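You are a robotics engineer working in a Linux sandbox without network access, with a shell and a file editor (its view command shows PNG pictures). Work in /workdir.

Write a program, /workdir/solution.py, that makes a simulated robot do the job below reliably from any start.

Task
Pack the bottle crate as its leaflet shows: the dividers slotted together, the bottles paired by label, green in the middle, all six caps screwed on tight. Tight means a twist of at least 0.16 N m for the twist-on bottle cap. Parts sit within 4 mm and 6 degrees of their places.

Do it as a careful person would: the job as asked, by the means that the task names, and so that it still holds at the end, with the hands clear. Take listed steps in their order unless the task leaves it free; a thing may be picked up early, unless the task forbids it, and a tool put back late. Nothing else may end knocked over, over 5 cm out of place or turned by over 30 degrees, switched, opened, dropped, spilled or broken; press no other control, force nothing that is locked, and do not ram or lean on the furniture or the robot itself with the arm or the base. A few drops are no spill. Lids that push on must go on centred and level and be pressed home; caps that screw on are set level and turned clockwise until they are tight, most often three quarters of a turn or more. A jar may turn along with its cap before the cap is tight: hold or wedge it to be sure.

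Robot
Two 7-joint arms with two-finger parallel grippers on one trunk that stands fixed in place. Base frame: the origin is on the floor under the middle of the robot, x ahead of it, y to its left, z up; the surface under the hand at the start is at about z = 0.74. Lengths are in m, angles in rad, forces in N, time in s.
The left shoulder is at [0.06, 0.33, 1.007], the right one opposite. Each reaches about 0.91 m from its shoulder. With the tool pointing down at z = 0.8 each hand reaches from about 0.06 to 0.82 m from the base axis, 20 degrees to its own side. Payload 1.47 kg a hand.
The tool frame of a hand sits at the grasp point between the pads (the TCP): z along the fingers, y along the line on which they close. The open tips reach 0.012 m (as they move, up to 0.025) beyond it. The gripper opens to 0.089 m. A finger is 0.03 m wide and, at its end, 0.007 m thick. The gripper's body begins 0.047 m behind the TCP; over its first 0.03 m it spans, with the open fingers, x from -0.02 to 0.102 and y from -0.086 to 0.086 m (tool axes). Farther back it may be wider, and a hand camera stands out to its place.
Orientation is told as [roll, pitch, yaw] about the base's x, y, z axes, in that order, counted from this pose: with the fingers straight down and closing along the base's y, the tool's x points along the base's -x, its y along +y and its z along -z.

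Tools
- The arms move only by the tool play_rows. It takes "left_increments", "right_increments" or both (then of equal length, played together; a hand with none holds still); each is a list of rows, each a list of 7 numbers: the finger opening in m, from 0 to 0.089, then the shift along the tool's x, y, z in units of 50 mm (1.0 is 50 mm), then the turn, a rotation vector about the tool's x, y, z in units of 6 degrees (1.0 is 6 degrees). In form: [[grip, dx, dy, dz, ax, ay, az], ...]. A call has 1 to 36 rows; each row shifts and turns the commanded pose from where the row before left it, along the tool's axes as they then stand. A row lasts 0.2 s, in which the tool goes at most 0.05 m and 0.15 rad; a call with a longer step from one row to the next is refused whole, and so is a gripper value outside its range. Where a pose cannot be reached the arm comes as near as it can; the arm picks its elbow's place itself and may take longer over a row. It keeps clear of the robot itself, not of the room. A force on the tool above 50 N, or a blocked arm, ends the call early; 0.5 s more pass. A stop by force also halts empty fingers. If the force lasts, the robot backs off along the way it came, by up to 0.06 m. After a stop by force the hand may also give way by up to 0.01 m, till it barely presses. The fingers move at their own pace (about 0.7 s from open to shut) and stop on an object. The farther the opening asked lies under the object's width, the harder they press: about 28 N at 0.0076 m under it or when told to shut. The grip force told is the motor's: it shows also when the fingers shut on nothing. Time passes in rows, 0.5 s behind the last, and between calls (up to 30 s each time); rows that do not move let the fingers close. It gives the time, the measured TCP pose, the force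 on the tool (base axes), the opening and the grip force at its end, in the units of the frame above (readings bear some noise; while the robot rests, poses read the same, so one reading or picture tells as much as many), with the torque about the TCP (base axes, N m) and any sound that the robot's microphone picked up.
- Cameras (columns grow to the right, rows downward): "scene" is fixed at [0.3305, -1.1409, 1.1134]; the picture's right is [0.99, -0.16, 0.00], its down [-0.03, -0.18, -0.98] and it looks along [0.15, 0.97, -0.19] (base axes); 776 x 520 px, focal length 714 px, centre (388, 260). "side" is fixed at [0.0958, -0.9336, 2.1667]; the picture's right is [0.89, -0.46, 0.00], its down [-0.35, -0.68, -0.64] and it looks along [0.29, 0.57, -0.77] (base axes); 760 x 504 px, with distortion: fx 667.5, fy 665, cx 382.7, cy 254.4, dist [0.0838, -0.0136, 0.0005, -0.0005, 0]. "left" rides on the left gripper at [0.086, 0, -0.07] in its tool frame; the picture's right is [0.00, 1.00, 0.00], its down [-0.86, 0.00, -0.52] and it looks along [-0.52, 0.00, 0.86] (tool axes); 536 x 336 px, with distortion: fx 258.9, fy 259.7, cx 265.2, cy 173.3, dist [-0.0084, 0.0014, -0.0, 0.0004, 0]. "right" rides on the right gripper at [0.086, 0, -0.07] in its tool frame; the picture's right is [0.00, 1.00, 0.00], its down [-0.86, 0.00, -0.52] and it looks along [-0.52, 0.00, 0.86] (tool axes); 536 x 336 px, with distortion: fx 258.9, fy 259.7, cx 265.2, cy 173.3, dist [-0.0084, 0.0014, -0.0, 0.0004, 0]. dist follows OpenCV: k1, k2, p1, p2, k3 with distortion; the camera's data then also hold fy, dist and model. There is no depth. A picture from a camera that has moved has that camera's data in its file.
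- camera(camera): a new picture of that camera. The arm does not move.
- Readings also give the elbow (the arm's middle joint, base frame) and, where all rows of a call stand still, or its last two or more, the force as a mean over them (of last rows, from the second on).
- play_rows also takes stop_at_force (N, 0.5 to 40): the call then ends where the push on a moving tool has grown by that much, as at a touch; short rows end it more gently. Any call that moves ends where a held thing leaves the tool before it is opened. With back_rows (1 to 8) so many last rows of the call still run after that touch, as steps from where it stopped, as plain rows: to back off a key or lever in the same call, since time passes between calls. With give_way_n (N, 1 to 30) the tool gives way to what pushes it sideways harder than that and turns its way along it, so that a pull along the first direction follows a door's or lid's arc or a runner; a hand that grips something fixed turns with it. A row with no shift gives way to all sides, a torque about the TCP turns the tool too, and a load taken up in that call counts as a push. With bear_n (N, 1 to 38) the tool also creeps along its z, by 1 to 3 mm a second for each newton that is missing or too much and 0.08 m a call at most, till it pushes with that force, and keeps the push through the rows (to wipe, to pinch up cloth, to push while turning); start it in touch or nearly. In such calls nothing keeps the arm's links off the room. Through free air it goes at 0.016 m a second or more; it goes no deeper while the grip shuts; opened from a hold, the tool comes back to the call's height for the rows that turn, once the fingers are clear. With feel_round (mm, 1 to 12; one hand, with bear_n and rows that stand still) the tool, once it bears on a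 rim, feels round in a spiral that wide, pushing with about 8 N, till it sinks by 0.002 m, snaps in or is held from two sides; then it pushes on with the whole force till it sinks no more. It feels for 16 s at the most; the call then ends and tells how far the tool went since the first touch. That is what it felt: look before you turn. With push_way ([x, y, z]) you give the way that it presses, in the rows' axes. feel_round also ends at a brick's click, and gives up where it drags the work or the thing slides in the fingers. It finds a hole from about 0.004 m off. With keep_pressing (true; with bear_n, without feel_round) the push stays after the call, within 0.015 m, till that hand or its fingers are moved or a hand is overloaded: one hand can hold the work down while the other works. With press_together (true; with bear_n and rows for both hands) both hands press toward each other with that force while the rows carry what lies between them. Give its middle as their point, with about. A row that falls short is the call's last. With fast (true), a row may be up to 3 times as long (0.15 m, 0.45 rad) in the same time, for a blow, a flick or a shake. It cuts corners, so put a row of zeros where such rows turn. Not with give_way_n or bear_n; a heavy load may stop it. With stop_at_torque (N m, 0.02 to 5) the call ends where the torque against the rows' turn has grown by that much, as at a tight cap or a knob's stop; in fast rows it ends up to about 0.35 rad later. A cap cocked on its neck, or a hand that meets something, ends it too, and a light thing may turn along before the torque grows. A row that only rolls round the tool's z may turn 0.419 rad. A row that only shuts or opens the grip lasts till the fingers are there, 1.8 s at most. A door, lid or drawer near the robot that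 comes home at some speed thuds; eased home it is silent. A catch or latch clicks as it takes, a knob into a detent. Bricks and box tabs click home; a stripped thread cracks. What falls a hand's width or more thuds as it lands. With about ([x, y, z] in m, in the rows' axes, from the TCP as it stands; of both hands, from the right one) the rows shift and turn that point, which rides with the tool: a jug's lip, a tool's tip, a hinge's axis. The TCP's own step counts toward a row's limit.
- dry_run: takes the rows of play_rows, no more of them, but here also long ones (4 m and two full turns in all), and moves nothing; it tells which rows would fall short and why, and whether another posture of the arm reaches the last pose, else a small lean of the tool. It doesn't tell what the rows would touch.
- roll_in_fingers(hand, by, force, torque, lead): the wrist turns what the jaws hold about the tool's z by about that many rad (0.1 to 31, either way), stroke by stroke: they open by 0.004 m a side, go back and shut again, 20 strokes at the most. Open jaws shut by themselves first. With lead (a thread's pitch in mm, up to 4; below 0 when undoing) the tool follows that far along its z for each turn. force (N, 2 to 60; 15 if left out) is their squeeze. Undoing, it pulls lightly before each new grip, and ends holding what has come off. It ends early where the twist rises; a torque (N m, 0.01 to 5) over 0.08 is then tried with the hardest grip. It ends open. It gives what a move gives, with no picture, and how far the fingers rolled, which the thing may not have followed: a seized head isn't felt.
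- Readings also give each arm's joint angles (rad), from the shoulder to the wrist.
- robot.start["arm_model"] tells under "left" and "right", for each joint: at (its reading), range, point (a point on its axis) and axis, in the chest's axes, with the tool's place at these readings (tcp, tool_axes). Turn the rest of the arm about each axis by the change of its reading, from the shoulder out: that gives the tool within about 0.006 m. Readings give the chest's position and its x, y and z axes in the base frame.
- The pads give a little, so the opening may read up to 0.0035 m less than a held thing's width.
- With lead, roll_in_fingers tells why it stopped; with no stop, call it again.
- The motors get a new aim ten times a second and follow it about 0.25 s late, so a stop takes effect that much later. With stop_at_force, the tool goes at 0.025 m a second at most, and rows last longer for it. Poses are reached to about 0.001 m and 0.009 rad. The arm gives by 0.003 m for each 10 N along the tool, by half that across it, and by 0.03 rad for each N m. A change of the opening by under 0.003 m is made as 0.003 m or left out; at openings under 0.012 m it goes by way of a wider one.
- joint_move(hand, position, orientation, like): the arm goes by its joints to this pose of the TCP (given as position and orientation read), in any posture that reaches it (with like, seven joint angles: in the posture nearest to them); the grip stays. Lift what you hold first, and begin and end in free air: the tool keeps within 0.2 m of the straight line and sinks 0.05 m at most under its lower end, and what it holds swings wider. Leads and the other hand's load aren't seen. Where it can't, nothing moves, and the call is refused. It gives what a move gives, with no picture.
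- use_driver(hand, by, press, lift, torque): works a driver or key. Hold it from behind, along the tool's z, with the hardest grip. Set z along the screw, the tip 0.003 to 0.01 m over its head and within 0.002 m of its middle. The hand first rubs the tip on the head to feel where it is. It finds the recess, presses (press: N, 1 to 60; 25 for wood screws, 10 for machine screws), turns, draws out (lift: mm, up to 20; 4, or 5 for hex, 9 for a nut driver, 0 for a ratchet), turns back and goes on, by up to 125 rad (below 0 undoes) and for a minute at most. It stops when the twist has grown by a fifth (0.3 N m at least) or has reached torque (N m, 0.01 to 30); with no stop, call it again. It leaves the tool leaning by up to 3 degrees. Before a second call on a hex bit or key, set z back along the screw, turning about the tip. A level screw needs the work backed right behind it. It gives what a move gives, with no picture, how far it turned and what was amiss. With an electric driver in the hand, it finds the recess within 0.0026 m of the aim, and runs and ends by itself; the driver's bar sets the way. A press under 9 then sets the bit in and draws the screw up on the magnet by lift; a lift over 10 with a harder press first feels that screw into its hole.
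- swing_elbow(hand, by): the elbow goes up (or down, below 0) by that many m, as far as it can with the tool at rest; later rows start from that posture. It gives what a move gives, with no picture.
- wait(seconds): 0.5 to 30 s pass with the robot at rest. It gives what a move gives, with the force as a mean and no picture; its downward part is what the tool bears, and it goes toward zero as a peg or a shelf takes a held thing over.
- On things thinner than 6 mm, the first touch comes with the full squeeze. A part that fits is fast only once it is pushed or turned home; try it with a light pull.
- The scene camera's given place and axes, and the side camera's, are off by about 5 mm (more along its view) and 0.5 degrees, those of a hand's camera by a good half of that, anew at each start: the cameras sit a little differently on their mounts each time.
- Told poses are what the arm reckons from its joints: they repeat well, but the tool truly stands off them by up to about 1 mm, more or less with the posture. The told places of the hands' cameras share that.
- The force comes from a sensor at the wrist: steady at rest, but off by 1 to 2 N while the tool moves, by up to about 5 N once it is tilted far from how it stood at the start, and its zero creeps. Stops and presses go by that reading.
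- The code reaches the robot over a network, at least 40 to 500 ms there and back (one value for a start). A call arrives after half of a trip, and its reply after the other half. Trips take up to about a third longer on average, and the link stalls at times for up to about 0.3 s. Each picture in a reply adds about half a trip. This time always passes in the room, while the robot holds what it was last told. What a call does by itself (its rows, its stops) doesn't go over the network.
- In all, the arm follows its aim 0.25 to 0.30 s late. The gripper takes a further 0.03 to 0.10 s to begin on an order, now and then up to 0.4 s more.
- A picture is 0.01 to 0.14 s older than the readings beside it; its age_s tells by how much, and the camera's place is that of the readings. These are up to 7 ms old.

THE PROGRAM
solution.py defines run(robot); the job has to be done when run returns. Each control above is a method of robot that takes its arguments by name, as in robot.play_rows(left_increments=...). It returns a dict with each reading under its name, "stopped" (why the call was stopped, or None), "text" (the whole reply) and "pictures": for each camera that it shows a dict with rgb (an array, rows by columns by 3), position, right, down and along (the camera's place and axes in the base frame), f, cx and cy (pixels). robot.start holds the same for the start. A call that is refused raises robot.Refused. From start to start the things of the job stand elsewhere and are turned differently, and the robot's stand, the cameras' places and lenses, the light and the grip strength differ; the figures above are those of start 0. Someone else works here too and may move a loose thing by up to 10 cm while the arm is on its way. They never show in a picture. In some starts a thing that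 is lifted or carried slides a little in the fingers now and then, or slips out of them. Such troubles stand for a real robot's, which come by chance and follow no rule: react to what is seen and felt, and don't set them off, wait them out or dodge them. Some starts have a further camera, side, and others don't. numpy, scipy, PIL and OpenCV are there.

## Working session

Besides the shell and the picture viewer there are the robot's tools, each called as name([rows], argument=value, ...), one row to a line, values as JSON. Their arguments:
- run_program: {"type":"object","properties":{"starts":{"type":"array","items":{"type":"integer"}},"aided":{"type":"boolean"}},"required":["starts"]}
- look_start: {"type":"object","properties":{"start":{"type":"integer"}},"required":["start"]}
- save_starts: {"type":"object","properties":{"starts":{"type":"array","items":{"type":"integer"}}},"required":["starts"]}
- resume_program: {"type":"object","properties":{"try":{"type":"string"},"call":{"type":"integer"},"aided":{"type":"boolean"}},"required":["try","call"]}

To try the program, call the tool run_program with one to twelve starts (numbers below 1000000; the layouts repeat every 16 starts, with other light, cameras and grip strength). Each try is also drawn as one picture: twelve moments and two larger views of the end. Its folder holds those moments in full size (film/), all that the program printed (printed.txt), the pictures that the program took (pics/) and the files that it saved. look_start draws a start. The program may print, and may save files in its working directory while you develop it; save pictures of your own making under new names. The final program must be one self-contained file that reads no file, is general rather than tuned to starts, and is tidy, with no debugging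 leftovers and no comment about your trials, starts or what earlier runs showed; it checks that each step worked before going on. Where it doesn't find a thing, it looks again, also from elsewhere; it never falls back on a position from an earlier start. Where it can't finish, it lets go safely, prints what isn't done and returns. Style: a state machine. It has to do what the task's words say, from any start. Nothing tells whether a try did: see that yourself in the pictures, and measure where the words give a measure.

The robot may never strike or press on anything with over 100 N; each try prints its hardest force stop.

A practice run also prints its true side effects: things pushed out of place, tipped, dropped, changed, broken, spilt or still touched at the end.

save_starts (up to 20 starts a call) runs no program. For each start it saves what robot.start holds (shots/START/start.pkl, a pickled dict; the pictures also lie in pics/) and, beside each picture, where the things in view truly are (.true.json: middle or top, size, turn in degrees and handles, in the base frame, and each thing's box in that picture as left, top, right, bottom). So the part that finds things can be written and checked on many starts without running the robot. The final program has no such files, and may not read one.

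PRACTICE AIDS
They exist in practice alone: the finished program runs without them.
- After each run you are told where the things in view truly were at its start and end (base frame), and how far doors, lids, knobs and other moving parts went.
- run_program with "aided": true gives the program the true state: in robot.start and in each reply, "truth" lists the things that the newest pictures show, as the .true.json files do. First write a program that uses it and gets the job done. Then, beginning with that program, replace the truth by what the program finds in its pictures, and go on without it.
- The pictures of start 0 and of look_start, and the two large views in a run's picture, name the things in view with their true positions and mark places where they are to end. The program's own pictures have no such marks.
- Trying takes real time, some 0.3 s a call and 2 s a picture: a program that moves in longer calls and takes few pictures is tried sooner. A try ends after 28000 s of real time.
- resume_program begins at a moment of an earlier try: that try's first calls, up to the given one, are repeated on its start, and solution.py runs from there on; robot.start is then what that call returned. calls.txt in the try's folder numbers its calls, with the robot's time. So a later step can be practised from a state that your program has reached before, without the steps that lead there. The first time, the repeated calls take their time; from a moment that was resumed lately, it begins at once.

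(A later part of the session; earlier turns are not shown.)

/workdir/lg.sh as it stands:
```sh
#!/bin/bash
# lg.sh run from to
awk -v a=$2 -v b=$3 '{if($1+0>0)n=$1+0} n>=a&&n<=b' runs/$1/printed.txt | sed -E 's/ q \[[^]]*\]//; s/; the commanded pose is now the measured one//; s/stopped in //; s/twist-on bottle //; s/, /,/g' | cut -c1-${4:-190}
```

```bash
cd /workdir && ls && ./lg.sh 015_start12 1 67 | cut -c1-260 | head -120
```

```text
base.py
build.sh
capt.py
cstat.py
data.py
ev.py
ev_cal.py
ev_dim.py
ev_fit.py
ev_sur.py
ev_sur2.py
ev_up.py
iktest.py
kin.py
lg.sh
meas.py
mkprep.py
mont.py
mounts.pkl
moved.py
p_core.py
p_core_old.py
p_dev.py
p_job.py
p_job_old.py
p_truth.py
p_vision.py
p_vision_old.py
pics
plan_test.py
prep.py
relyaw.py
rep.py
runs
shots
solution.py
start0
util.py
1 638 start_cap/travel/move R [0.5702,0.0317,0.9957] [0,0,1] F [-0.5,-0.3,0.0] T [0.06,-0.07,-0.01] w 0.0395 28.0 
2 PIC right start_cap held? cap [ 0.2  0.3 18.7] tilt 180
   FIT bottle's top in cell (0,1) [0.57  0.033] sup 0.94 doubt 0.13 green mango bottle err [0. 0.]
3 639 start_cap/settle/move R [0.57,0.0329,0.9342] [0,0,1] F [-0.8,-0.3,0.5] T [0.05,-0.12,0.0] w 0.0395 27.6 
4 641 start_cap/feel R [0.5701,0.0327,0.9345] [0,0,1] F [-0.5,-0.4,0.2] T [0.07,-0.07,0.0] w 0.0395 28.4 
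5 643 start_cap/move R [0.5701,0.0332,0.9223] [0,0,1] F [-0.7,0.1,1.0] T [-0.02,-0.08,-0.01] w 0.0395 28.0 row 7 (right hand): TOUCH
6 644 start_cap/move R [0.5691,0.0324,0.9529] [0,0,1] F [-0.7,0.1,0.3] T [-0.02,-0.1,-0.01] w 0.0395 27.8 
7 645 start_cap/travel/move R [0.5703,0.0311,0.9951] [0,0,1] F [-0.4,0.1,0.1] T [-0.02,-0.06,0.0] w 0.0395 27.6 
8 PIC right start_cap held? cap [ 0.3  0.8 19.1] tilt 180
   FIT bottle's top in cell (0,1) [0.5701 0.033 ] sup 0.94 doubt 0.13 green mango bottle err [ 0.1 -0. ]
9 647 start_cap/settle/move R [0.5698,0.0326,0.9347] [0,0,1] F [-0.4,0.1,0.4] T [-0.02,-0.06,-0.01] w 0.0395 27.9 
10 648 start_cap/feel R [0.5698,0.0325,0.9349] [0,0,1] F [-0.5,0.1,0.3] T [-0.02,-0.08,-0.01] w 0.0395 28.0 
11 650 start_cap/move R [0.5707,0.0325,0.9224] [0,0,1] F [-0.5,-0.3,0.5] T [0.05,-0.07,0.0] w 0.0395 27.8 row 7 (right hand): TOUCH
12 652 start_cap/move R [0.5699,0.0323,0.9524] [0,0,1] F [-0.3,-0.6,0.1] T [0.09,-0.05,-0.01] w 0.0395 28.5 
13 653 start_cap/travel/move R [0.5697,0.0312,0.9946] [0,0,1] F [-0.3,-0.1,-0.2] T [0.01,-0.05,0.0] w 0.0395 27.7 
14 PIC right start_cap held? cap [-0.3 -0.3 18.6] tilt 180
   FIT bottle's top in cell (0,1) [0.5702 0.033 ] sup 0.94 doubt 0.13 green mango bottle err [0.2 0. ]
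15 655 start_cap/settle/move R [0.5726,0.0319,0.9347] [0,0,1] F [-0.1,-0.1,-0.1] T [0.02,-0.02,0.0] w 0.0395 27.8 
16 656 start_cap/settle/move R [0.572,0.0336,0.9347] [0,0,1] F [-0.7,-0.2,0.7] T [0.03,-0.1,-0.01] w 0.0395 27.9 
17 657 start_cap/settle/move R [0.5716,0.0324,0.9332] [0,0,1] F [-0.5,-0.1,0.3] T [0.01,-0.08,-0.01] w 0.0395 27.4 
18 659 start_cap/feel R [0.5717,0.0325,0.9335] [0,0,1] F [-0.6,-0.1,0.1] T [0.01,-0.09,0.0] w 0.0395 27.7 
19 661 start_cap/move R [0.5718,0.0331,0.9224] [0,0,1] F [-0.6,0.4,0.6] T [-0.05,-0.08,-0.01] w 0.0395 27.9 row 7 (right hand): TOUCH
20 662 start_cap/move R [0.5709,0.0332,0.9527] [0,0,1] F [0.0,0.1,0.2] T [-0.01,0.01,-0.01] w 0.0395 27.8 
21 664 start_cap/travel/move R [0.5695,0.0318,0.9949] [0,0,1] F [-0.8,-0.1,0.3] T [0.01,-0.12,0.0] w 0.0395 27.5 
22 PIC right start_cap held? cap [ 0.5  0.1 17.9] tilt 180
   FIT bottle's top in cell (0,1) [0.57   0.0329] sup 0.94 doubt 0.13 green mango bottle err [ 0.  -0.1]
23 665 start_cap/settle/move R [0.5677,0.0323,0.9341] [0,0,1] F [-0.3,-0.1,0.3] T [0.02,-0.04,0.0] w 0.0395 27.5 
24 667 start_cap/feel R [0.5675,0.0325,0.9344] [0,0,1] F [-0.5,-0.1,0.3] T [0.01,-0.07,0.0] w 0.0395 27.7 
25 669 start_cap/move R [0.568,0.033,0.9225] [0,0,1] F [-0.6,-0.1,1.1] T [-0.01,-0.08,-0.01] w 0.0395 27.6 row 7 (right hand): TOUCH
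26 670 start_cap/move R [0.5668,0.0329,0.9527] [0,0,1] F [-0.5,0.2,-0.2] T [-0.03,-0.07,-0.01] w 0.0395 27.4 
27 672 start_cap/travel/move R [0.5694,0.0315,0.9943] [0,0,1] F [-0.4,-0.2,0.3] T [0.04,-0.05,0.0] w 0.0395 27.9 
28 PIC right start_cap held? cap [ 0.4  0.4 18.3] tilt 180
   FIT bottle's top in cell (0,1) [0.57   0.0329] sup 0.94 doubt 0.13 green mango bottle err [ 0.  -0.1]
29 674 start_cap/settle/move R [0.5698,0.0344,0.9349] [0,0,1] F [-0.7,0.2,0.5] T [-0.02,-0.12,-0.01] w 0.0395 28.2 
30 675 start_cap/feel R [0.5694,0.0346,0.9346] [0,0,1] F [-0.5,0.1,0.0] T [0.0,-0.07,-0.01] w 0.0395 27.4 
31 677 start_cap/move R [0.57,0.035,0.9225] [0,0,1] F [-0.8,0.0,0.5] T [0.0,-0.12,-0.01] w 0.0395 27.7 row 7 (right hand): TOUCH
32 678 start_cap/move R [0.5694,0.0348,0.9528] [0,0,1] F [-0.6,-0.2,0.1] T [0.03,-0.1,-0.01] w 0.0395 27.9 
33 680 start_cap/travel/move R [0.5693,0.0318,0.9947] [0,0,1] F [-0.1,0.0,0.0] T [-0.01,-0.02,0.0] w 0.0395 28.0 
34 PIC right start_cap held? cap [ 0.3  0.1 18.7] tilt 180
   FIT bottle's top in cell (0,1) [0.57   0.0329] sup 0.94 doubt 0.13 green mango bottle err [ 0.  -0.1]
35 682 start_cap/settle/move R [0.5699,0.0308,0.9349] [0,0,1] F [-0.4,0.1,0.2] T [-0.02,-0.06,-0.01] w 0.0395 27.6 
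36 684 start_cap/feel R [0.5698,0.0308,0.9348] [0,0,1] F [-0.3,0.2,0.1] T [-0.03,-0.05,-0.01] w 0.0395 27.5 
37 686 start_cap/move R [0.57,0.0313,0.9222] [0,0,1] F [-0.8,0.2,0.9] T [-0.03,-0.12,0.0] w 0.0395 27.6 row 7 (right hand): TOUCH
38 687 start_cap/move R [0.5702,0.0309,0.9523] [0,0,1] F [-0.5,0.0,-0.2] T [0.0,-0.08,-0.01] w 0.0395 27.3 
39 690 turn_cap_over/face_inward/park/travel/move R [0.5513,-0.4203,1.079] [0,0,-28] F [-0.6,-0.2,-0.3] T [0.04,-0.09,0.0] w 0.0395 27.7 
40 693 turn_cap_over/face_inward/swing R [0.5202,-0.3297,1.0506] [-129,90,141] F [1.6,1.6,-0.1] T [0.02,-0.01,0.24] w 0.0395 28.2 
41 696 turn_cap_over/face_inward/swing L [0.5201,0.3302,1.0504] [37,90,127] F [-0.5,0.0,-0.2] T [-0.03,-0.01,0.08] w 0.0887 0.0 
42 701 turn_cap_over/settle/move L [0.5231,-0.1008,1.0195] [-113,90,-23] F [-0.2,0.1,-0.3] T [-0.04,-0.01,0.06] w 0.0557 0.0 
43 702 turn_cap_over/settle/move L [0.52,-0.1018,1.0193] [-20,90,70] F [-0.2,0.1,-0.2] T [-0.01,0.0,0.04] w 0.0557 0.2 
44 703 turn_cap_over/settle/move L [0.5193,-0.101,1.0202] [-37,90,54] F [-0.5,0.1,-0.1] T [0.0,0.0,0.08] w 0.0557 0.1 
45 707 turn_cap_over/roll L [0.5193,-0.1011,1.0207] [-90,0,0] F [-0.3,0.0,0.1] T [0.01,0.0,0.05] w 0.0557 0.1 
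46 709 turn_cap_over/settle/move R [0.5205,-0.1687,1.0197] [-103,90,167] F [1.7,1.7,-0.4] T [0.06,-0.01,0.25] w 0.0395 28.4 
47 711 turn_cap_over/move R [0.5198,-0.1384,1.0196] [-114,90,156] F [1.7,1.3,-0.4] T [0.05,-0.01,0.25] w 0.0395 27.8 
48 714 turn_cap_over/grasp/jaws L [0.5198,-0.1005,1.02] [-90,0,0] F [0.9,1.4,-1.3] T [0.05,-0.02,0.01] w 0.0395 27.4 
49 716 turn_cap_over/jaws R [0.5197,-0.1394,1.0243] [159,90,70] F [1.6,0.8,-0.3] T [0.05,-0.01,0.24] w 0.0557 0.1 
50 718 turn_cap_over/draw_back/move R [0.5203,-0.2392,1.0196] [-86,90,-176] F [2.0,0.9,-0.9] T [0.11,-0.01,0.3] w 0.0557 0.0 
51 722 start_cap/use/park/travel/move R [0.55,-0.42,1.0804] [0,0,-90] F [-0.8,0.0,-0.3] T [0.0,-0.12,0.0] w 0.0557 0.1 
52 723 start_cap/use/park/swing R [0.5501,-0.4202,1.0802] [0,0,-135] F [-0.5,-0.1,-0.2] T [0.02,-0.08,0.0] w 0.0557 0.1 
53 731 start_cap/travel/move L [0.5469,-0.024,1.006] [0,39,-156] F [0.0,-1.0,0.8] T [0.09,0.07,0.1] w 0.0395 27.6 left hand out of reach,approached as far as the arm can: row 31 (row 31: joi
54 732 start_cap/travel/move L [0.5468,-0.0236,1.0057] [0,39,-155] F [-0.1,-1.2,0.8] T [0.1,0.07,0.11] w 0.0395 27.5 left hand out of reach,approached as far as the arm can: row 1 (row 1: jo
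START_CAP: the left hand fell short by 0.061 m and 1.66 rad
55 736 recover/clear_hands/park/travel/move L [0.5502,0.3824,1.0748] [0,3,-155] F [0.0,0.3,0.2] T [-0.04,0.01,0.01] w 0.0395 28.2 left hand out of reach,approached as far as the arm can: row
RECOVER: the left hand fell short by 0.038 m and 0.06 rad
56 736 recover/clear_hands/park/travel/move L [0.5495,0.3833,1.0747] [0,3,-155] F [-0.1,0.2,-0.2] T [-0.03,-0.01,0.01] w 0.0395 27.5 left hand out of reach,approached as far as the arm can: 
RECOVER: the left hand fell short by 0.037 m and 0.06 rad
57 738 recover/clear_hands/park/travel/move L [0.5484,0.3864,1.075] [0,3,-155] F [-0.1,-0.1,0.2] T [0.02,0.0,0.0] w 0.0395 28.3 left hand out of reach,approached as far as the arm can: row 1
RECOVER: the left hand fell short by 0.034 m and 0.06 rad
58 738 recover/clear_hands/park/travel/move L [0.5486,0.3864,1.0751] [0,3,-155] F [0.1,0.1,-0.3] T [-0.01,0.03,0.0] w 0.0395 27.0 left hand out of reach,approached as far as the arm can: row
RECOVER: the left hand fell short by 0.034 m and 0.06 rad
59 739 recover/clear_hands/park/travel/move L [0.5485,0.3864,1.0751] [0,3,-155] F [-0.1,0.1,-0.2] T [0.0,-0.01,0.0] w 0.0395 27.7 left hand out of reach,approached as far as the arm can: row
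RECOVER: the left hand fell short by 0.034 m and 0.06 rad
60 740 recover/clear_hands/park/travel/move L [0.5485,0.3864,1.0751] [0,3,-155] F [0.1,-0.1,0.1] T [0.02,0.02,0.0] w 0.0395 27.8 left hand out of reach,approached as far as the arm can: row 
RECOVER: the left hand fell short by 0.034 m and 0.06 rad
61 741 finish/clear_hands/park/travel/move L [0.5485,0.3864,1.0751] [0,3,-155] F [-0.1,-0.3,-0.1] T [0.04,-0.01,0.0] w 0.0395 27.7 left hand out of reach,approached as far as the arm can: ro
While clearing the hands: the left hand fell short by 0.034 m and 0.06 rad
62 745 finish/put_down/stand/travel/move L [0.5318,0.1598,0.7977] [0,0,-143] F [-0.2,0.2,-0.1] T [-0.03,-0.02,0.02] w 0.0395 27.4 
63 747 finish/put_down/stand/move L [0.5314,0.1591,0.768] [0,0,-143] F [-0.3,0.1,-0.1] T [-0.02,-0.03,0.01] w 0.0395 28.2 row 10 (left hand): TOUCH
64 748 finish/put_down/stand/let_go/jaws L [0.5314,0.159,0.768] [0,0,-143] F [-0.3,0.3,0.0] T [-0.04,-0.03,0.01] w 0.0528 0.0 
65 750 finish/put_down/stand/let_go/move L [0.532,0.1593,0.8083] [0,0,-143] F [0.1,0.1,-0.1] T [-0.01,0.02,0.01] w 0.0528 0.0 
66 753 finish/clear_hands/park/travel/move L [0.5469,0.3768,1.0565] [0,0,-143] F [-0.1,0.2,0.1] T [-0.02,0.0,0.01] w 0.0528 0.1 left hand out of reach,approached as far as the arm can: row 1
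67 758 finish/clear_hands/park/swing L [0.55,0.4204,1.0803] [0,0,135] F [0.2,0.1,-0.1] T [-0.01,0.04,0.01] w 0.0528 0.1 
Not done: 0 dividers to fit,0 bottles to place,6 caps to screw tight,and the last check.
                                                                                                                                                                                              
```

```bash
cd /workdir && wc -l p_*.py && cat p_core.py
```

```text
   411 p_core.py
   349 p_core_old.py
    43 p_dev.py
   740 p_job.py
   625 p_job_old.py
    54 p_truth.py
   415 p_vision.py
   367 p_vision_old.py
  3004 total
"""Pack a bottle crate as its leaflet shows: dividers, red, green and blue pair, caps.

The empty crate is set lengthwise where both hands reach every cell.  The right hand fits
the dividers and the caps, the left hand the bottles.  Each cap is tightened from above
while the other hand holds its bottle from the side.  All places come from the hand cameras.
"""
from collections import Counter
from dataclasses import dataclass, field, replace
from enum import Enum, IntEnum, auto

import cv2
import numpy as np
from scipy.spatial.transform import Rotation

# The things, in m and N.
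TABLE = 0.74
CRATE_HALF = np.array([0.101, 0.0695])
WALL = 0.008
FLOOR = TABLE + WALL
RIM = TABLE + 0.075
CELL = 0.063
DIVIDERS = {"long divider": 0.184, "short divider": 0.121}
DIVIDER_H, DIVIDER_T = 0.062, 0.003
RACK_HALF = np.array([0.062, 0.06])
RACK_PITCH = 0.042
RACK_SLOTS = {1: "long divider", 0: "short divider", -1: "short divider"}
BOTTLE_R, NECK_R, MOUTH_R, LIP = 0.027, 0.0165, 0.0152, 0.0025
LABEL_H = (0.016, 0.091)
BOTTLE_H, NECK_H, BODY_H = 0.148, 0.123, 0.094
BOTTLE_WEIGHT = 3.7
CAP_R, CAP_H = 0.02, 0.016
CAP_BASE = FLOOR + 0.1355

# The leaflet's plan, in the crate's frame and in the leaflet's order.
SEATS = [(0.0, 0.0, 0.0), (CELL / 2, 0.0, np.pi / 2), (-CELL / 2, 0.0, np.pi / 2)]
LABELS = {1: "red", 0: "green", -1: "blue"}
CELLS = [(column, row) for column in LABELS for row in (-1, 1)]

# The robot.
OPEN = 0.089
WRIST_REACH, WRIST_BACK, WRIST_ASIDE = 0.638, 0.247, 0.076
YAW_RANGE = (0.3, 5.95)
CAMERA_TILT = 0.545
REST_POSTURE = [-0.2, 0.1, 0.0, 1.65, 0.0, 1.45, -0.9]
SIDE_POSTURE = [-0.4, 0.3, 0.0, 2.0, 1.3, 1.8, -2.4]
TRAVEL_Z = 0.95
TOOL_DOWN = np.diag([-1.0, 1.0, -1.0])
TIGHT_TWIST = 0.26


class Trouble(Exception):
    """A step did not work as it should."""


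# ------------------------------------------------------------------ geometry

def heading(angle):
    return np.array([np.cos(angle), np.sin(angle)])


def wrap(angle, period=2 * np.pi):
    return (angle + period / 2) % period - period / 2


def dist(a, b):
    return float(np.hypot(a[0] - b[0], a[1] - b[1]))


def placed(place, points):
    """Base coordinates of points (2D or 3D) given in the frame of place = (x, y, yaw)."""
    out = np.array(points, float)
    c, s = heading(place[2])
    out[..., :2] = out[..., :2] @ np.array([[c, s], [-s, c]]) + place[:2]
    return out


def within(place, points):
    """The reverse of placed."""
    out = np.array(points, float)
    c, s = heading(place[2])
    out[..., :2] = (out[..., :2] - place[:2]) @ np.array([[c, -s], [s, c]])
    return out


def raised(pose, height):
    return np.add(pose, [0, 0, height, 0, 0])


def backed(pose, distance):
    """The pose shifted level toward its yaw, which is where the hand leans with a pitch above 0."""
    return np.add(pose, [*(distance * heading(pose[3])), 0, 0, 0])


def lattice(*axes):
    return np.stack(np.meshgrid(*axes, indexing="ij"), -1).reshape(-1, len(axes))


def tool_axes(yaw, pitch, roll=0.0):
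    return Rotation.from_euler("xyz", [roll, pitch, yaw]).as_matrix() @ TOOL_DOWN


def block(place, half, top):
    """A solid that stands on the table: x, y, yaw, half sizes, corner radius, top."""
    return (*place, *half, 0.0, top)


def post(xy, radius, top):
    return (xy[0], xy[1], 0.0, 0.0, 0.0, radius, top)


def gaps(points, solids):
    """Distance from each point to the nearest solid; below 0 inside one."""
    out = np.full(points.shape[:-1], 1.0)
    for *place, half_x, half_y, radius, top in solids:
        over = np.abs(within(place, points[..., :2])) - [half_x, half_y]
        flat = np.linalg.norm(np.maximum(over, 0), axis=-1) + np.minimum(over.max(-1), 0) - radius
        out = np.minimum(out, np.maximum(flat, points[..., 2] - top))
    return out


def finger_parts(opening):
    """One finger and its links, in the tool's frame, as convex pieces."""
    tip = 0.025 - 0.013 * (max(opening, 0) / OPEN) ** 2.5
    backs = [0, 0.017, 0.034, 0.038, 0.042, 0.049, 0.056, 0.063, 0.07]
    levels = [lattice([-0.016, 0, 0.016], [opening / 2, opening / 2 + thick], [tip - back])
              for back, thick in zip(backs, np.interp(backs, [0, 0.034, 0.042, 0.07], [0.008, 0.009, 0.02, 0.042]))]
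    return [np.vstack(pair) for pair in zip(levels, levels[1:])]


def hand_points(pose, opening):
    """Points on the fingers, their links, the gripper's body and its cameras."""
    parts = [lattice([-0.038, 0, 0.038], np.linspace(-0.052, 0.052, 5), [-0.075, -0.11, -0.15]),
             lattice([0.065, 0.085, 0.105], [-0.022, 0, 0.022], [-0.05, -0.09]),
             lattice([-0.072, -0.05], [-0.022, 0, 0.022], [-0.1, -0.14])]
    parts += [side * piece for piece in finger_parts(opening) for side in ([1, 1, 1], [1, -1, 1])]
    return np.vstack(parts) @ tool_axes(*pose[3:]).T + pose[:3]


# ------------------------------------------------------------------ what is known

class Stage(IntEnum):
    EMPTY = 0
    BOTTLE = 1
    CAPPED = 2
    TIGHT = 3


def name_of(kind):
    return f"{kind} bottle" if kind in LABELS.values() else kind


@dataclass(eq=False)
class Thing:
    """A cap, or a bottle named by its label's colour, that stands on the table."""
    kind: str
    xy: np.ndarray

    def solid(self):
        radius, height = (CAP_R, CAP_H) if self.kind == "cap" else (BOTTLE_R, BOTTLE_H)
        return post(self.xy, radius, TABLE + height)


@dataclass
class World:
    """Where things stand and how far the job has come.

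    A place is (x, y, yaw).  The extent is the hull of where things first stood, so it lies on the table.
    """
    crate: np.ndarray = None
    rack: np.ndarray = None
    extent: np.ndarray = None
    racked: list = field(default_factory=lambda: list(RACK_SLOTS))
    fitted: int = 0
    loose: list = field(default_factory=list)
    stage: dict = field(default_factory=lambda: dict.fromkeys(CELLS, Stage.EMPTY))

    def middle(self, cell, crate=None):
        return placed(self.crate if crate is None else crate, [cell[0] * CELL, cell[1] * CELL / 2])

    def seat(self, index):
        return np.array([*placed(self.crate, SEATS[index][:2]), self.crate[2] + SEATS[index][2]])

    def slot(self, slot):
        return np.array([*placed(self.rack, [slot * RACK_PITCH, 0]), self.rack[2] + np.pi / 2])

    def cells(self, *stages):
        return [cell for cell in CELLS if self.stage[cell] in stages]

    def next_cell(self):
        return min(CELLS, key=self.stage.get)

    def needs(self, cell):
        """The loose things that a cell still lacks, in their order."""
        return [LABELS[cell[0]], "cap"][self.stage[cell]:]

    def progress(self):
        return self.fitted + sum(self.stage.values())

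    def crate_solids(self):
        solids = [block(self.crate, CRATE_HALF, RIM)]
        for cell in self.cells(Stage.BOTTLE, Stage.CAPPED, Stage.TIGHT):
            solids += [post(self.middle(cell), BOTTLE_R, FLOOR + (BODY_H + NECK_H) / 2),
                       post(self.middle(cell), CAP_R, CAP_BASE + CAP_H)]
        return solids

    def rack_solids(self):
        return [block(self.rack, RACK_HALF, FLOOR + 0.018)] + [
            block(self.slot(slot), (DIVIDERS[RACK_SLOTS[slot]] / 2, DIVIDER_T), FLOOR + DIVIDER_H)
            for slot in self.racked]

    def solids(self, but=None):
        return self.crate_solids() + self.rack_solids() + [t.solid() for t in self.loose if t is not but]


# ------------------------------------------------------------------ arms

class Arm:
    """One arm, with the kind of thing that it carries and its hold on that.

    A pose is (x, y, z, yaw, pitch); yaw counts on past a half turn.  A hold is the pose that the
    tool has while the thing stands upright at the origin, with yaw and y left out: (x, z, pitch).
    """

    def __init__(self, robot, name):
        self.robot, self.name = robot, name
        self.side = 1 if name == "left" else -1
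        self.reply = robot.start
        self.shoulder = np.add(robot.start["chest position"], [0.06, 0.33 * self.side, 0])
        self.rest = np.array([0.55, 0.42 * self.side, 1.08, 0.75 * np.pi * self.side, 0])
        self.opening = OPEN
        self.load = self.hold = None
        self.aim = self.frame()
        self.pose = np.array([*self.aim[0], 0, 0])

    def reading(self, key):
        return np.array(self.reply[f"{self.name}_{key}"], float)

    def frame(self):
        """The measured place and axes of the tool."""
        roll, pitch, yaw = self.reading("orientation")
        return self.reading("position"), tool_axes(yaw, pitch, roll)

    def bearing(self, xy):
        return np.arctan2(xy[1] - self.shoulder[1], xy[0] - self.shoulder[0])

    def yaw_range(self, xy):
        return np.sort(self.bearing(xy) + self.side * np.array(YAW_RANGE))

    def yaws(self, xy, yaw, period=2 * np.pi):
        """Those of yaw + k * period that the wrist allows over xy, the nearest first."""
        low, high = self.yaw_range(xy)
        allowed = np.arange(low + (yaw - low) % period, high, period)
        return sorted(allowed, key=lambda a: abs(a - self.pose[3]))

    def spare(self, pose):
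        """How much farther the arm could stretch at this pose."""
        axis = tool_axes(*pose[3:])[:, 2]
        offset = np.asarray(pose[:3]) - WRIST_BACK * axis - self.shoulder
        along = offset @ axis
        return WRIST_REACH - np.hypot(along, np.linalg.norm(offset - along * axis) - WRIST_ASIDE)

    def in_reach(self, pose):
        """The pose, drawn toward the shoulder as far as needed."""
        pose = np.array(pose, float)
        for _ in range(4):
            pose[:2] += min(self.spare(pose), 0) * heading(self.bearing(pose))
        return pose

    def rate(self, pose, opening, solids):
        """How good a pose is: below 0 out of reach or in a thing, higher with more room and less turning."""
        room = gaps(hand_points(pose, opening), solids).min() - 0.004
        if self.spare(pose) < 0 or room < 0:
            return min(self.spare(pose), room)
        return 1 + min(room, 0.02) - 0.001 * abs(pose[3] - self.pose[3])

    def play(self, rows, **options):
        rows = [[float(v) for v in (self.opening, *row)] for row in rows]
        for first in range(0, len(rows), 36):
            self.reply = self.robot.play_rows(**{f"{self.name}_increments": rows[first:first + 36]}, **options)
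            if self.reply["stopped"]:
                break
        return self.reply["stopped"]

    def adopt(self):
        """Take the measured pose for the commanded one."""
        self.aim = self.frame()
        place, axes = self.aim
        level = axes[:, 1] if axes[2, 2] < -0.3 else np.cross(axes[:, 2], [0, 0, 1])
        yaw = self.pose[3] + wrap(np.arctan2(-level[0], level[1]) - self.pose[3])
        pitch = np.arctan2(-axes[:2, 2] @ heading(yaw), -axes[2, 2])
        self.pose = np.array([*place, yaw, pitch])

    def error(self):
        place, axes = self.frame()
        return np.linalg.norm(place - self.aim[0]), Rotation.from_matrix(axes.T @ self.aim[1]).magnitude()

    def unroll(self):
        """The rows that bring the fingers' closing line back to the level."""
        axes = tool_axes(*self.pose[3:])
        turn = Rotation.from_matrix(self.aim[1].T @ axes).as_rotvec()
        count = int(np.linalg.norm(turn) / 0.12 + 0.87)
        if count:
            self.aim = self.aim[0], axes
        return [[0, 0, 0, *(turn / count / np.radians(6))] for _ in range(count)]

    def move(self, *poses, step=0.04, touch=None):
        """Go through the poses.  With touch (N), stop at a contact and tell whether there was one."""
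        rows = self.unroll()
        for goal in map(self.in_reach, poses):
            start, change = self.pose, goal - self.pose
            only_rolls = np.abs(np.delete(change, 3)).max() < 1e-9 and np.allclose(self.aim[1], tool_axes(*start[3:]))
            count = max(np.linalg.norm(change[:3]) / step, np.hypot(*change[3:]) / (0.4 if only_rolls else 0.13), 1)
            for pose in np.linspace(start, goal, int(np.ceil(count)) + 1)[1:]:
                place, axes = self.in_reach(pose)[:3], tool_axes(*pose[3:])
                turn = Rotation.from_matrix(self.aim[1].T @ axes).as_rotvec()
                rows.append([*((place - self.aim[0]) @ self.aim[1] / 0.05), *(turn / np.radians(6))])
                self.aim = place, axes
            self.pose = goal
        stopped = self.play(rows, **({"stop_at_force": touch} if touch else {}))
        shift, turn = self.error()
        if touch and stopped and "as was asked" in stopped:
            way = change[:3] / max(np.linalg.norm(change[:3]), 1e-9)
            self.pose[:3] += way * (way @ (self.frame()[0] - self.pose[:3]))
            self.aim = self.pose[:3].copy(), self.aim[1]
            return True
        if stopped or shift > 0.008 or turn > 0.06:
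            self.adopt()
            raise Trouble(stopped or f"the {self.name} hand fell short by {shift:.3f} m and {turn:.2f} rad")
        return False

    def at(self, xy=None, z=None, yaw=None, pitch=None):
        """The commanded pose with some of its parts replaced."""
        new = [*((None, None) if xy is None else xy[:2]), z, yaw, pitch]
        return np.array([old if value is None else value for old, value in zip(self.pose, new)])

    def travel(self, pose, step=0.04):
        """Go up, across with the hand and its load above the bottles, and down."""
        hang = self.hold[1] if self.load else 0.1 * np.sin(self.pose[4]) ** 2
        height = TRAVEL_Z + max(hang - 0.035, 0)
        over = np.array(pose, float)
        over[2] = max(over[2], height)
        way = [self.at(z=height)] if self.pose[2] < height - 0.002 else []
        self.move(*way, over, *([pose] if over[2] > pose[2] else []), step=step)

    def settle(self, pose):
        """Go to a nearby pose in free air and take out what error remains."""
        self.move(pose, step=0.02)
        for _ in range(2):
            shift, turn = self.error()
            if shift < 0.0009 and turn < 0.008:
                break
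            self.aim = self.frame()
            self.move(pose)

    def roll(self, angle, step, **options):
        """Turn clockwise about the tool's axis; tell why it stopped early, if it did."""
        count = int(np.ceil(angle / step))
        yaw = self.pose[3]
        stopped = self.play([[0, 0, 0, 0, 0, angle / count / np.radians(6)]] * count, **options)
        self.pose[3] = yaw - angle / 2
        self.adopt()
        return stopped

    def jaws(self, opening):
        self.opening = opening
        if self.play([[0] * 6]):
            self.adopt()
        return float(self.reading("grip_width"))

    def feel(self, quantity):
        """The upward part of the force or the torque on the resting tool."""
        if self.play([[0] * 6] * 3):
            self.adopt()
        return self.reading(quantity)[2]

    def lean(self, pitch):
        """That pitch, unless a bottle has to be kept upright."""
        return self.hold[2] if self.load in LABELS.values() else pitch

    def sideways(self):
        return self.pose[4] > 1.25

    def strained(self):
        """Whether the upper arm has wound far round, or the wrist has flipped."""
        angles = self.reading("joint angles")
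        return abs(angles[2]) > 1.3 or angles[5] < 0

    def swing(self, pose, posture):
        """Go to a pose by the joints."""
        self.reply = self.robot.joint_move(hand=self.name, position=[float(v) for v in pose[:3]], like=posture,
                                           orientation=[0.0, float(pose[4]), float(pose[3])])
        self.pose = np.array(pose, float)
        self.adopt()
        if self.reply["stopped"]:
            raise Trouble(self.reply["stopped"])

    def park(self):
        """Get out of the other hand's way and, if empty, into an easy posture."""
        if np.linalg.norm(self.pose[:3] - self.rest[:3]) > 0.01:
            try:
                self.travel([*self.rest[:3], np.clip(self.pose[3], *self.yaw_range(self.rest)), self.lean(0)])
            except Trouble:
                if self.load or self.pose[2] < TRAVEL_Z + 0.03:
                    raise
            if not self.load:
                self.swing(self.rest, REST_POSTURE)

    def face_inward(self):
        """Point the fingers level, toward the other hand."""
        self.park()
        self.swing([0.52, 0.33 * self.side, 1.05, np.pi / 2 * self.side, np.pi / 2], SIDE_POSTURE)
```

```bash
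cd /workdir && cat p_job.py | head -420
```

```text
# ------------------------------------------------------------------ grips

def hold_at(height, pad, pitch):
    """The hold in which a point of the pads (x and z in the tool) lies on the thing's axis at this height."""
    x, _, z = [0, 0, height] - tool_axes(0, pitch) @ [pad[0], 0, pad[1]]
    return np.array([x, z, pitch])


CRATE_GRIP_Z = RIM - 0.005
DIVIDER_HOLDS = {"long divider": np.array([0, DIVIDER_H + 0.002, 0]),
                 "short divider": np.array([0.028, DIVIDER_H + 0.002, 0])}
CAP_HOLDS = [hold_at(0.004 + 0.004 * abs(pitch), (-0.016 * pitch, 0.023), pitch) for pitch in (0, -0.2, -0.38, 0.6)]
NECK_HOLDS = [hold_at(NECK_H + 0.001 + 0.003 * np.tan(pitch) ** 2 + 0.01 / np.cos(pitch), (0, 0.014), pitch)
              for pitch in np.radians(np.arange(20, 61, 5))]
WIDTHS = {"crate": WALL, "cap": 2 * CAP_R, "shoulder": 0.047,
          **dict.fromkeys(DIVIDERS, DIVIDER_T), **dict.fromkeys(LABELS.values(), 2 * NECK_R)}
NUDGES = np.array([(0, 0), (0, 0), (1, 0), (-1, 0), (0, 1), (0, -1)])


def grip_pose(xy, base, yaw, hold):
    """The pose with that hold on a thing that stands at xy, on the height base."""
    return np.array([*(xy[:2] + hold[0] * heading(yaw)), base + hold[1], yaw, hold[2]])


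def best_grip(arm, kind, xy, base, hold, solids):
    """The roomiest pose with that hold on a cap or bottle from which it can be lifted, or None."""
    if kind == "cap":
        yaws, lift = np.linspace(*arm.yaw_range(xy), 32), 0.04
    else:
        yaws, lift = arm.bearing(xy) + arm.side * np.pi + np.linspace(-0.6, 0.6, 5), 0.17
    poses = [grip_pose(xy, base, yaw, hold) for yaw in yaws]
    rates = [arm.rate(pose, WIDTHS[kind] + 0.014, solids) if arm.spare(raised(pose, lift)) > 0.003 else -1
             for pose in poses]
    return poses[int(np.argmax(rates))] if max(rates) > 0 else None


def best_hold(arm, kind, spots, solids):
    """The most upright hold that serves at all these spots (xy, base), or None."""
    for hold in CAP_HOLDS if kind == "cap" else NECK_HOLDS:
        if all(best_grip(arm, kind, *spot, hold, solids) is not None for spot in spots):
            return hold
    return None


def has(arm, kind):
    """Whether the fingers press on something as wide as this kind of thing."""
    return abs(arm.reading("grip_width") - WIDTHS[kind]) < 0.0014 + 0.07 * WIDTHS[kind] and arm.reading("grasp_force") > 5


def still_has(arm, kind):
    if not has(arm, kind):
        raise Trouble(f"the {name_of(kind)} has left the fingers")


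def grasp(arm, kind):
    width = arm.jaws(0)
    if not has(arm, kind):
        arm.jaws(min(max(width, WIDTHS[kind]) + 0.014, OPEN))
        raise Trouble(f"the fingers closed to {width:.4f} m, which is no {name_of(kind)}")


def reach_down(arm, pose):
    """Bring the open fingers down around something."""
    arm.settle(raised(pose, 0.034))
    if arm.move(pose, step=0.005, touch=5):
        raise Trouble("the fingers met something on their way down")


def lift(arm, kind, hold):
    """Raise a gripped thing gently, and make sure that it has come along."""
    arm.load, arm.hold = kind, hold
    arm.move(raised(arm.pose, 0.015), step=0.003)
    still_has(arm, kind)


def let_go(arm, kind):
    """Open the fingers a little and draw them up off the thing."""
    arm.jaws(WIDTHS[kind] + 0.013)
    arm.load = None
    arm.adopt()
    arm.move(raised(arm.pose, 0.04), step=0.02)


def draw_back(arm):
    """Withdraw a hand that points level."""
    arm.move(backed(arm.pose, 0.1), step=0.015)


# ------------------------------------------------------------------ the job

SURVEYS = [[(0.55, 0.36), (0.8, 0.33), (0.62, 0.1), (0.52, -0.02), (0.74, -0.12), (0.56, -0.28)],
           [(0.42, 0.15), (0.5, 0.5), (0.84, 0.45), (0.8, 0.12), (0.62, -0.05), (0.76, -0.32), (0.44, -0.35), (0.44, -0.1)]]


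class State(Enum):
    START = auto()
    SURVEY = auto()
    DECIDE = auto()
    SET_CRATE = auto()
    TAKE_DIVIDER = auto()
    FIT_DIVIDER = auto()
    TAKE_BOTTLE = auto()
    PLACE_BOTTLE = auto()
    TAKE_CAP = auto()
    TURN_CAP_OVER = auto()
    START_CAP = auto()
    TIGHTEN_CAP = auto()
    INSPECT = auto()
    PUT_DOWN = auto()
    RECOVER = auto()
    DONE = auto()
    GIVE_UP = auto()


class Job:
    """The state machine.  Each state is the method of its name and returns the next state."""

    def __init__(self, robot):
        self.robot = robot
        self.left, self.right = Arm(robot, "left"), Arm(robot, "right")
        self.arms = (self.left, self.right)
        self.eyes = Eyes(robot)
        self.world = World()
        self.troubles = Counter()

    def run(self):
        state = State.START
        while state not in (State.DONE, State.GIVE_UP):
            try:
                state = getattr(self, state.name.lower())()
            except (Trouble, self.robot.Refused) as trouble:
                print(f"{state.name}: {trouble}")
                state = State.RECOVER
            if state in (State.RECOVER, State.TURN_CAP_OVER):
                self.troubles[self.world.progress()] += 1
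                state = state if self.troubles[self.world.progress()] < 8 else State.GIVE_UP
        self.finish(state is State.DONE)

    # -------------------------------------------------------------- looking

    def other(self, arm):
        return self.right if arm is self.left else self.left

    def carrier(self):
        return next((arm for arm in self.arms if arm.load), None)

    def use(self, arm):
        """Clear the other hand away, ease this one's posture, and return it."""
        self.other(arm).park()
        if arm.strained() and not arm.load:
            arm.park()
        return arm

    def look_down(self, arm, xy, z, turn=0.0):
        """A picture down on xy, with the tool at height z."""
        yaw = arm.bearing(xy) + arm.side * np.pi + turn
        arm.opening = arm.opening if arm.load else OPEN
        arm.travel([*(xy[:2] + 0.07 * heading(yaw)), z, yaw, arm.lean(CAMERA_TILT)])
        return self.eyes.view(arm)

    def home_in(self, arm, hover, see):
        """Go to the pose that hover() gives and look from there, until the thing stays where it is."""
        for _ in range(4):
            pose = hover()
            arm.travel(pose)
            see(self.eyes.view(arm))
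            if dist(pose, hover()) < 0.012:
                return
        raise Trouble("the thing does not stay in one place")

    def see_crate(self, *views):
        self.world.crate = fit_crate(views, self.world).require(0.62, "crate")

    def see_rack(self, *views):
        self.world.rack = fit_rack(views, self.world).require(0.6, "rack")

    def see_thing(self, view, thing, spread):
        thing.xy = fit_thing([view], self.world, thing, spread).require(0.35, name_of(thing.kind))

    def see_top(self, views, cell):
        """Where the mouth or the cap of the bottle in a cell is."""
        return fit_top(views, self.world, cell, self.world.stage[cell]).require(0.38, f"bottle's top in cell {cell}")

    def see_hold(self, arm):
        """Show a carried thing's side to the other hand's camera, to see how it sits in the fingers."""
        other = self.other(self.use(arm))
        arm.travel(grip_pose(np.array([0.52, 0]), 0.936, np.pi * arm.side, arm.hold))
        still_has(arm, arm.load)
        other.opening = OPEN
        other.move([0.52, 0.17 * other.side, 1.015, np.pi / 2 * other.side, 1.35])
        view = self.eyes.view(other)
        other.park()
        fits = [fit_hold(view, arm.frame(), arm.load, arm.hold + [0, 0, slant]) for slant in (0, -0.2, 0.2, -0.4, 0.4)]
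        arm.hold = max(fits, key=lambda one: one.support).require(0.4, f"{name_of(arm.load)} in the fingers")

    def calibrate(self, survey):
        """Learn how each hand camera sits on its mount, from pictures of the crate all round."""
        for arm in self.arms[::-1]:
            if arm.name in self.eyes.mounts:
                continue
            crate = find_crate(survey[self.left] + survey[self.right], World(), 0.3)
            if crate is None:
                return
            views = [self.look_down(self.use(arm), crate, 0.97, turn) for turn in (-1.0, 1.0)]
            for turn in (0.4, np.pi / 2, np.pi, 1.5 * np.pi)[::-arm.side]:
                arm.move([*crate[:2], TRAVEL_Z, arm.bearing(crate) + arm.side * turn, 0])
                views.append(self.eyes.view(arm))
            self.eyes.mounts[arm.name] = fit_mount(views + survey[arm], crate)

    def take_stock(self, views):
        """Find everything in the views.  Return what is missing; if nothing is, update the world."""
        old = self.world
        world = replace(old, crate=None, rack=None, loose=[], stage=dict(old.stage))
        world.crate = find_crate(views, world, 0.62)
        if world.crate is None or len(self.eyes.mounts) < len(self.arms):
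            return ["crate"]
        yaw = old.crate[2] if old.progress() else 0
        world.crate[2] = yaw + wrap(world.crate[2] - yaw, np.pi)
        world.rack = find_rack(views, world)
        if world.rack is None and world.racked:
            return ["rack"]
        world.rack = old.rack if world.rack is None else world.rack
        wanted = Counter(kind for cell in CELLS for kind in world.needs(cell))
        for kind in sorted(wanted, key=lambda k: k == "cap"):
            world.loose += find_loose(views, world, kind, wanted[kind])
        missing = list((wanted - Counter([t.kind for t in world.loose] + [a.load for a in self.arms])).elements())
        cell = world.next_cell()
        if missing and missing == world.needs(cell)[:1] and fit_top(views, world, cell, world.stage[cell] + 1).support > 0.4:
            world.stage[cell] = Stage(world.stage[cell] + 1)
        elif missing:
            return missing
        if world.extent is None:
            world.extent = cv2.convexHull(np.float32([solid[:2] for solid in world.solids()]))[:, 0]
        self.world = world
        return []

    # -------------------------------------------------------------- finding out what to do

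    def start(self):
        for arm in self.arms:
            arm.swing(arm.rest, REST_POSTURE)
        return State.SURVEY

    def survey(self):
        """Look the table over from above, and from more places if something is missing."""
        survey = {arm: [] for arm in self.arms}
        for stations in SURVEYS:
            for x, y in stations:
                arm = self.use(self.left if y > 0 else self.right)
                survey[arm].append(self.look_down(arm, np.array([x, y]), 1.1))
            self.calibrate(survey)
            missing = self.take_stock(survey[self.left] + survey[self.right])
            if not missing:
                return State.DECIDE
        raise Trouble(f"not found: {', '.join(map(name_of, missing))}")

    def decide(self):
        world = self.world
        if self.right.load in DIVIDERS and self.troubles[world.progress()] % 2:
            return State.FIT_DIVIDER
        if self.carrier():
            return State.PUT_DOWN
        if max(world.stage.values()) == Stage.EMPTY and self.crate_spare(world.crate) < 0:
            return State.SET_CRATE
        if world.fitted < len(SEATS):
            return State.TAKE_DIVIDER
        return {Stage.EMPTY: State.TAKE_BOTTLE, Stage.BOTTLE: State.TAKE_CAP,
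                Stage.CAPPED: State.TIGHTEN_CAP, Stage.TIGHT: State.INSPECT}[world.stage[world.next_cell()]]

    # -------------------------------------------------------------- loose things

    def take(self, arm, thing, *onward):
        """Pick a cap or a bottle up from the table, with a hold that also serves at the onward spots."""
        solids = self.world.solids(but=thing)
        hold = best_hold(arm, thing.kind, [(thing.xy, TABLE), *onward], solids)

        def grip():
            pose = None if hold is None else best_grip(arm, thing.kind, thing.xy, TABLE, hold, solids)
            if pose is None:
                raise Trouble(f"the {arm.name} hand cannot get at the {name_of(thing.kind)}")
            return pose

        self.use(arm).opening = 0.07
        self.home_in(arm, lambda: raised(grip(), 0.16 if thing.kind == "cap" else 0.07),
                     lambda view: self.see_thing(view, thing, 0.014))
        arm.opening = 0.054
        if thing.kind == "cap":
            arm.move(arm.at(grip(), yaw=grip()[3]), raised(grip(), 0.04), step=0.03)
            self.see_thing(self.eyes.view(arm), thing, 0.006)
        reach_down(arm, grip_pose(thing.xy, TABLE, arm.pose[3], hold))
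        grasp(arm, thing.kind)
        self.world.loose.remove(thing)
        lift(arm, thing.kind, hold)

    def free_spot(self, arm, kind, hold, near, solids):
        """A roomy place where the arm can stand the thing, and where the hand that packs it can take it."""
        extent = self.world.extent
        packer, easy = (self.right, CAP_HOLDS[0]) if kind == "cap" else (self.left, NECK_HOLDS[-2])
        spots = lattice(*(np.arange(low, high, 0.01) for low, high in zip(extent.min(0), extent.max(0))))
        spots = spots[[cv2.pointPolygonTest(extent, tuple(spot), False) > 0
                       and all(dist(spot, a.shoulder) < 0.68 and a.side * spot[1] > -0.17 for a in (arm, packer))
                       for spot in spots]]
        room = gaps(np.c_[spots, np.zeros(len(spots))], solids)
        for index in np.argsort(0.04 * np.linalg.norm(spots - near[:2], axis=1) - np.minimum(room, 0.06))[:200]:
            if room[index] > BOTTLE_R + 0.005 and all(best_grip(a, kind, spots[index], TABLE, h, solids) is not None
                                                      for a, h in ((arm, hold), (packer, easy))):
                return spots[index]
        raise Trouble("there is no free place on the table")

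    def stand(self, arm, xy):
        """Stand the carried cap or bottle on the table."""
        thing = Thing(arm.load, xy)
        pose = best_grip(arm, thing.kind, xy, TABLE, arm.hold, self.world.solids())
        arm.travel(raised(pose, 0.03), step=0.03)
        if not arm.move(raised(pose, -0.008), step=0.004, touch=4) or arm.pose[2] > pose[2] + 0.012:
            raise Trouble(f"the {name_of(thing.kind)} has not come down on the table")
        self.world.loose.append(thing)
        let_go(arm, thing.kind)

    def shift(self, thing, keep_free=()):
        """Move a loose thing to a free place, with whichever hand gets at it more easily."""
        solids = self.world.solids(but=thing)
        options = [(arm, best_hold(arm, thing.kind, [(thing.xy, TABLE)], solids))
                   for arm in self.arms[::-1 if thing.kind == "cap" else 1]]
        arm, hold = min(options, key=lambda option: np.inf if option[1] is None else abs(option[1][2]))
        if hold is None:
            raise Trouble(f"no hand can get at the {name_of(thing.kind)}")
        spot = self.free_spot(arm, thing.kind, hold, thing.xy, solids + list(keep_free))
        self.take(arm, thing)
        self.stand(arm, spot)

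    def put_down(self):
        """Return what a hand still carries to the table, or to the rack."""
        for arm in self.arms:
            if arm.load in DIVIDERS:
                world, slot = self.world, list(RACK_SLOTS)[self.world.fitted]
                self.stand_divider(lambda: world.slot(slot), self.see_rack)
                world.racked.insert(0, slot)
            elif arm.load:
                self.stand(self.use(arm), self.free_spot(arm, arm.load, arm.hold, arm.pose, self.world.solids()))
        return State.DECIDE

    # -------------------------------------------------------------- the crate

    def crate_spare(self, crate):
        """Above 0 where a crate has a long side toward each hand and all its caps can be turned."""
        spares = [arm.spare([*self.world.middle(cell, crate), 0.94, 0, 0])
                  for cell in CELLS for arm in self.arms if arm is self.right or cell[1] < 0]
        return min(*spares, 0.05 * (0.45 - abs(crate[2])), crate[0] - 0.42)

    def in_the_way(self, goal):
        """The caps too near the crate's goal, and the bottles too near its way there."""
        way = [block(place, CRATE_HALF, RIM) for place in np.linspace(goal, self.world.crate, 6)[:-1]]
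        return [thing for thing in self.world.loose
                if (gaps(np.append(thing.xy, 0), way[:1]) < 0.058 if thing.kind == "cap"
                    else gaps(np.append(thing.xy, 0), way) < 0.043)]

    def crate_goal(self):
        """The workable place for the crate that disturbs least and keeps it on the table."""
        world = self.world
        front = world.extent[:, 0].min() - CAP_R

        def cost(crate):
            points = placed(crate, CRATE_FLOOR)
            if self.crate_spare(crate) < 0.005 or gaps(points, world.rack_solids()).min() < 0.012:
                return np.inf
            overhang = max(front - points[:, 0].min(), 0)
            return len(self.in_the_way(crate)) + 60 * overhang + 2 * dist(crate, world.crate) + abs(crate[2])

        goal = min(lattice(np.arange(0.45, 0.6, 0.01), np.arange(-0.12, 0.121, 0.015), [-0.3, -0.15, 0, 0.15, 0.3]),
                   key=cost)
        if cost(goal) == np.inf:
            raise Trouble("there is no workable place for the crate")
        return goal

    def crate_grip(self, goal, others):
        """The best hand, and its pose in the crate's frame, for carrying the crate to the goal by a wall."""
        crate, (half_x, half_y) = self.world.crate, CRATE_HALF - WALL / 2
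        walls = [((0, sign * half_y), 0, 0) for sign in (-1, 1)]
        walls += [((sign * half_x, y), np.pi / 2, 0.5) for sign in (-1, 1) for y in (-0.028, 0.028)]
        options = []
        for arm in self.arms:
            for point, direction, penalty in walls:
                ends = [placed(place, point) for place in (crate, goal)]
                for yaw in np.array(arm.yaws(ends[0], crate[2] + direction, np.pi)) - crate[2]:
                    low, high = arm.yaw_range(ends[1])
                    for pitch in (0, -0.35, 0.35) if low < goal[2] + yaw < high else ():
                        poses = [np.array([*xy, CRATE_GRIP_Z, place[2] + yaw, pitch])
                                 for xy, place in zip(ends, (crate, goal))]
                        rate = min(arm.rate(pose, 0.04, others) for pose in poses)
                        spare = min(arm.spare(raised(pose, 0.1)) for pose in poses)
                        options.append((rate + min(spare, 0.02) - penalty - 0.2 * abs(pitch), arm, (point, yaw, pitch)))
        rate, arm, grip = max(options, key=lambda option: option[0])
        if rate < 0:
            raise Trouble("no hand can get at the crate")
        return arm, grip

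    def set_crate(self):
        world = self.world
        goal = self.crate_goal()
        for thing in self.in_the_way(goal):
            self.shift(thing, [block(goal, CRATE_HALF + 0.025, RIM)])
        others = world.rack_solids() + [thing.solid() for thing in world.loose]
        arm, (point, yaw, pitch) = self.crate_grip(goal, others)

        def grip(crate, height=0.0):
            return np.array([*placed(crate, point), CRATE_GRIP_Z + height, crate[2] + yaw, pitch])

        self.use(arm).opening = OPEN
        self.home_in(arm, lambda: grip(world.crate, 0.15), self.see_crate)
        arm.opening = 0.04
        reach_down(arm, grip(world.crate))
        grasp(arm, "crate")
        path = np.linspace(world.crate, goal, 9)
        swept = np.vstack([placed(place, CRATE_FLOOR) for place in path])
        height = max([TABLE + CAP_H] + [s[-1] for s in others if gaps(swept, [s]).min() < 0.012]) - TABLE + 0.014
        arm.move(grip(world.crate, 0.015), step=0.003)
        still_has(arm, "crate")
```

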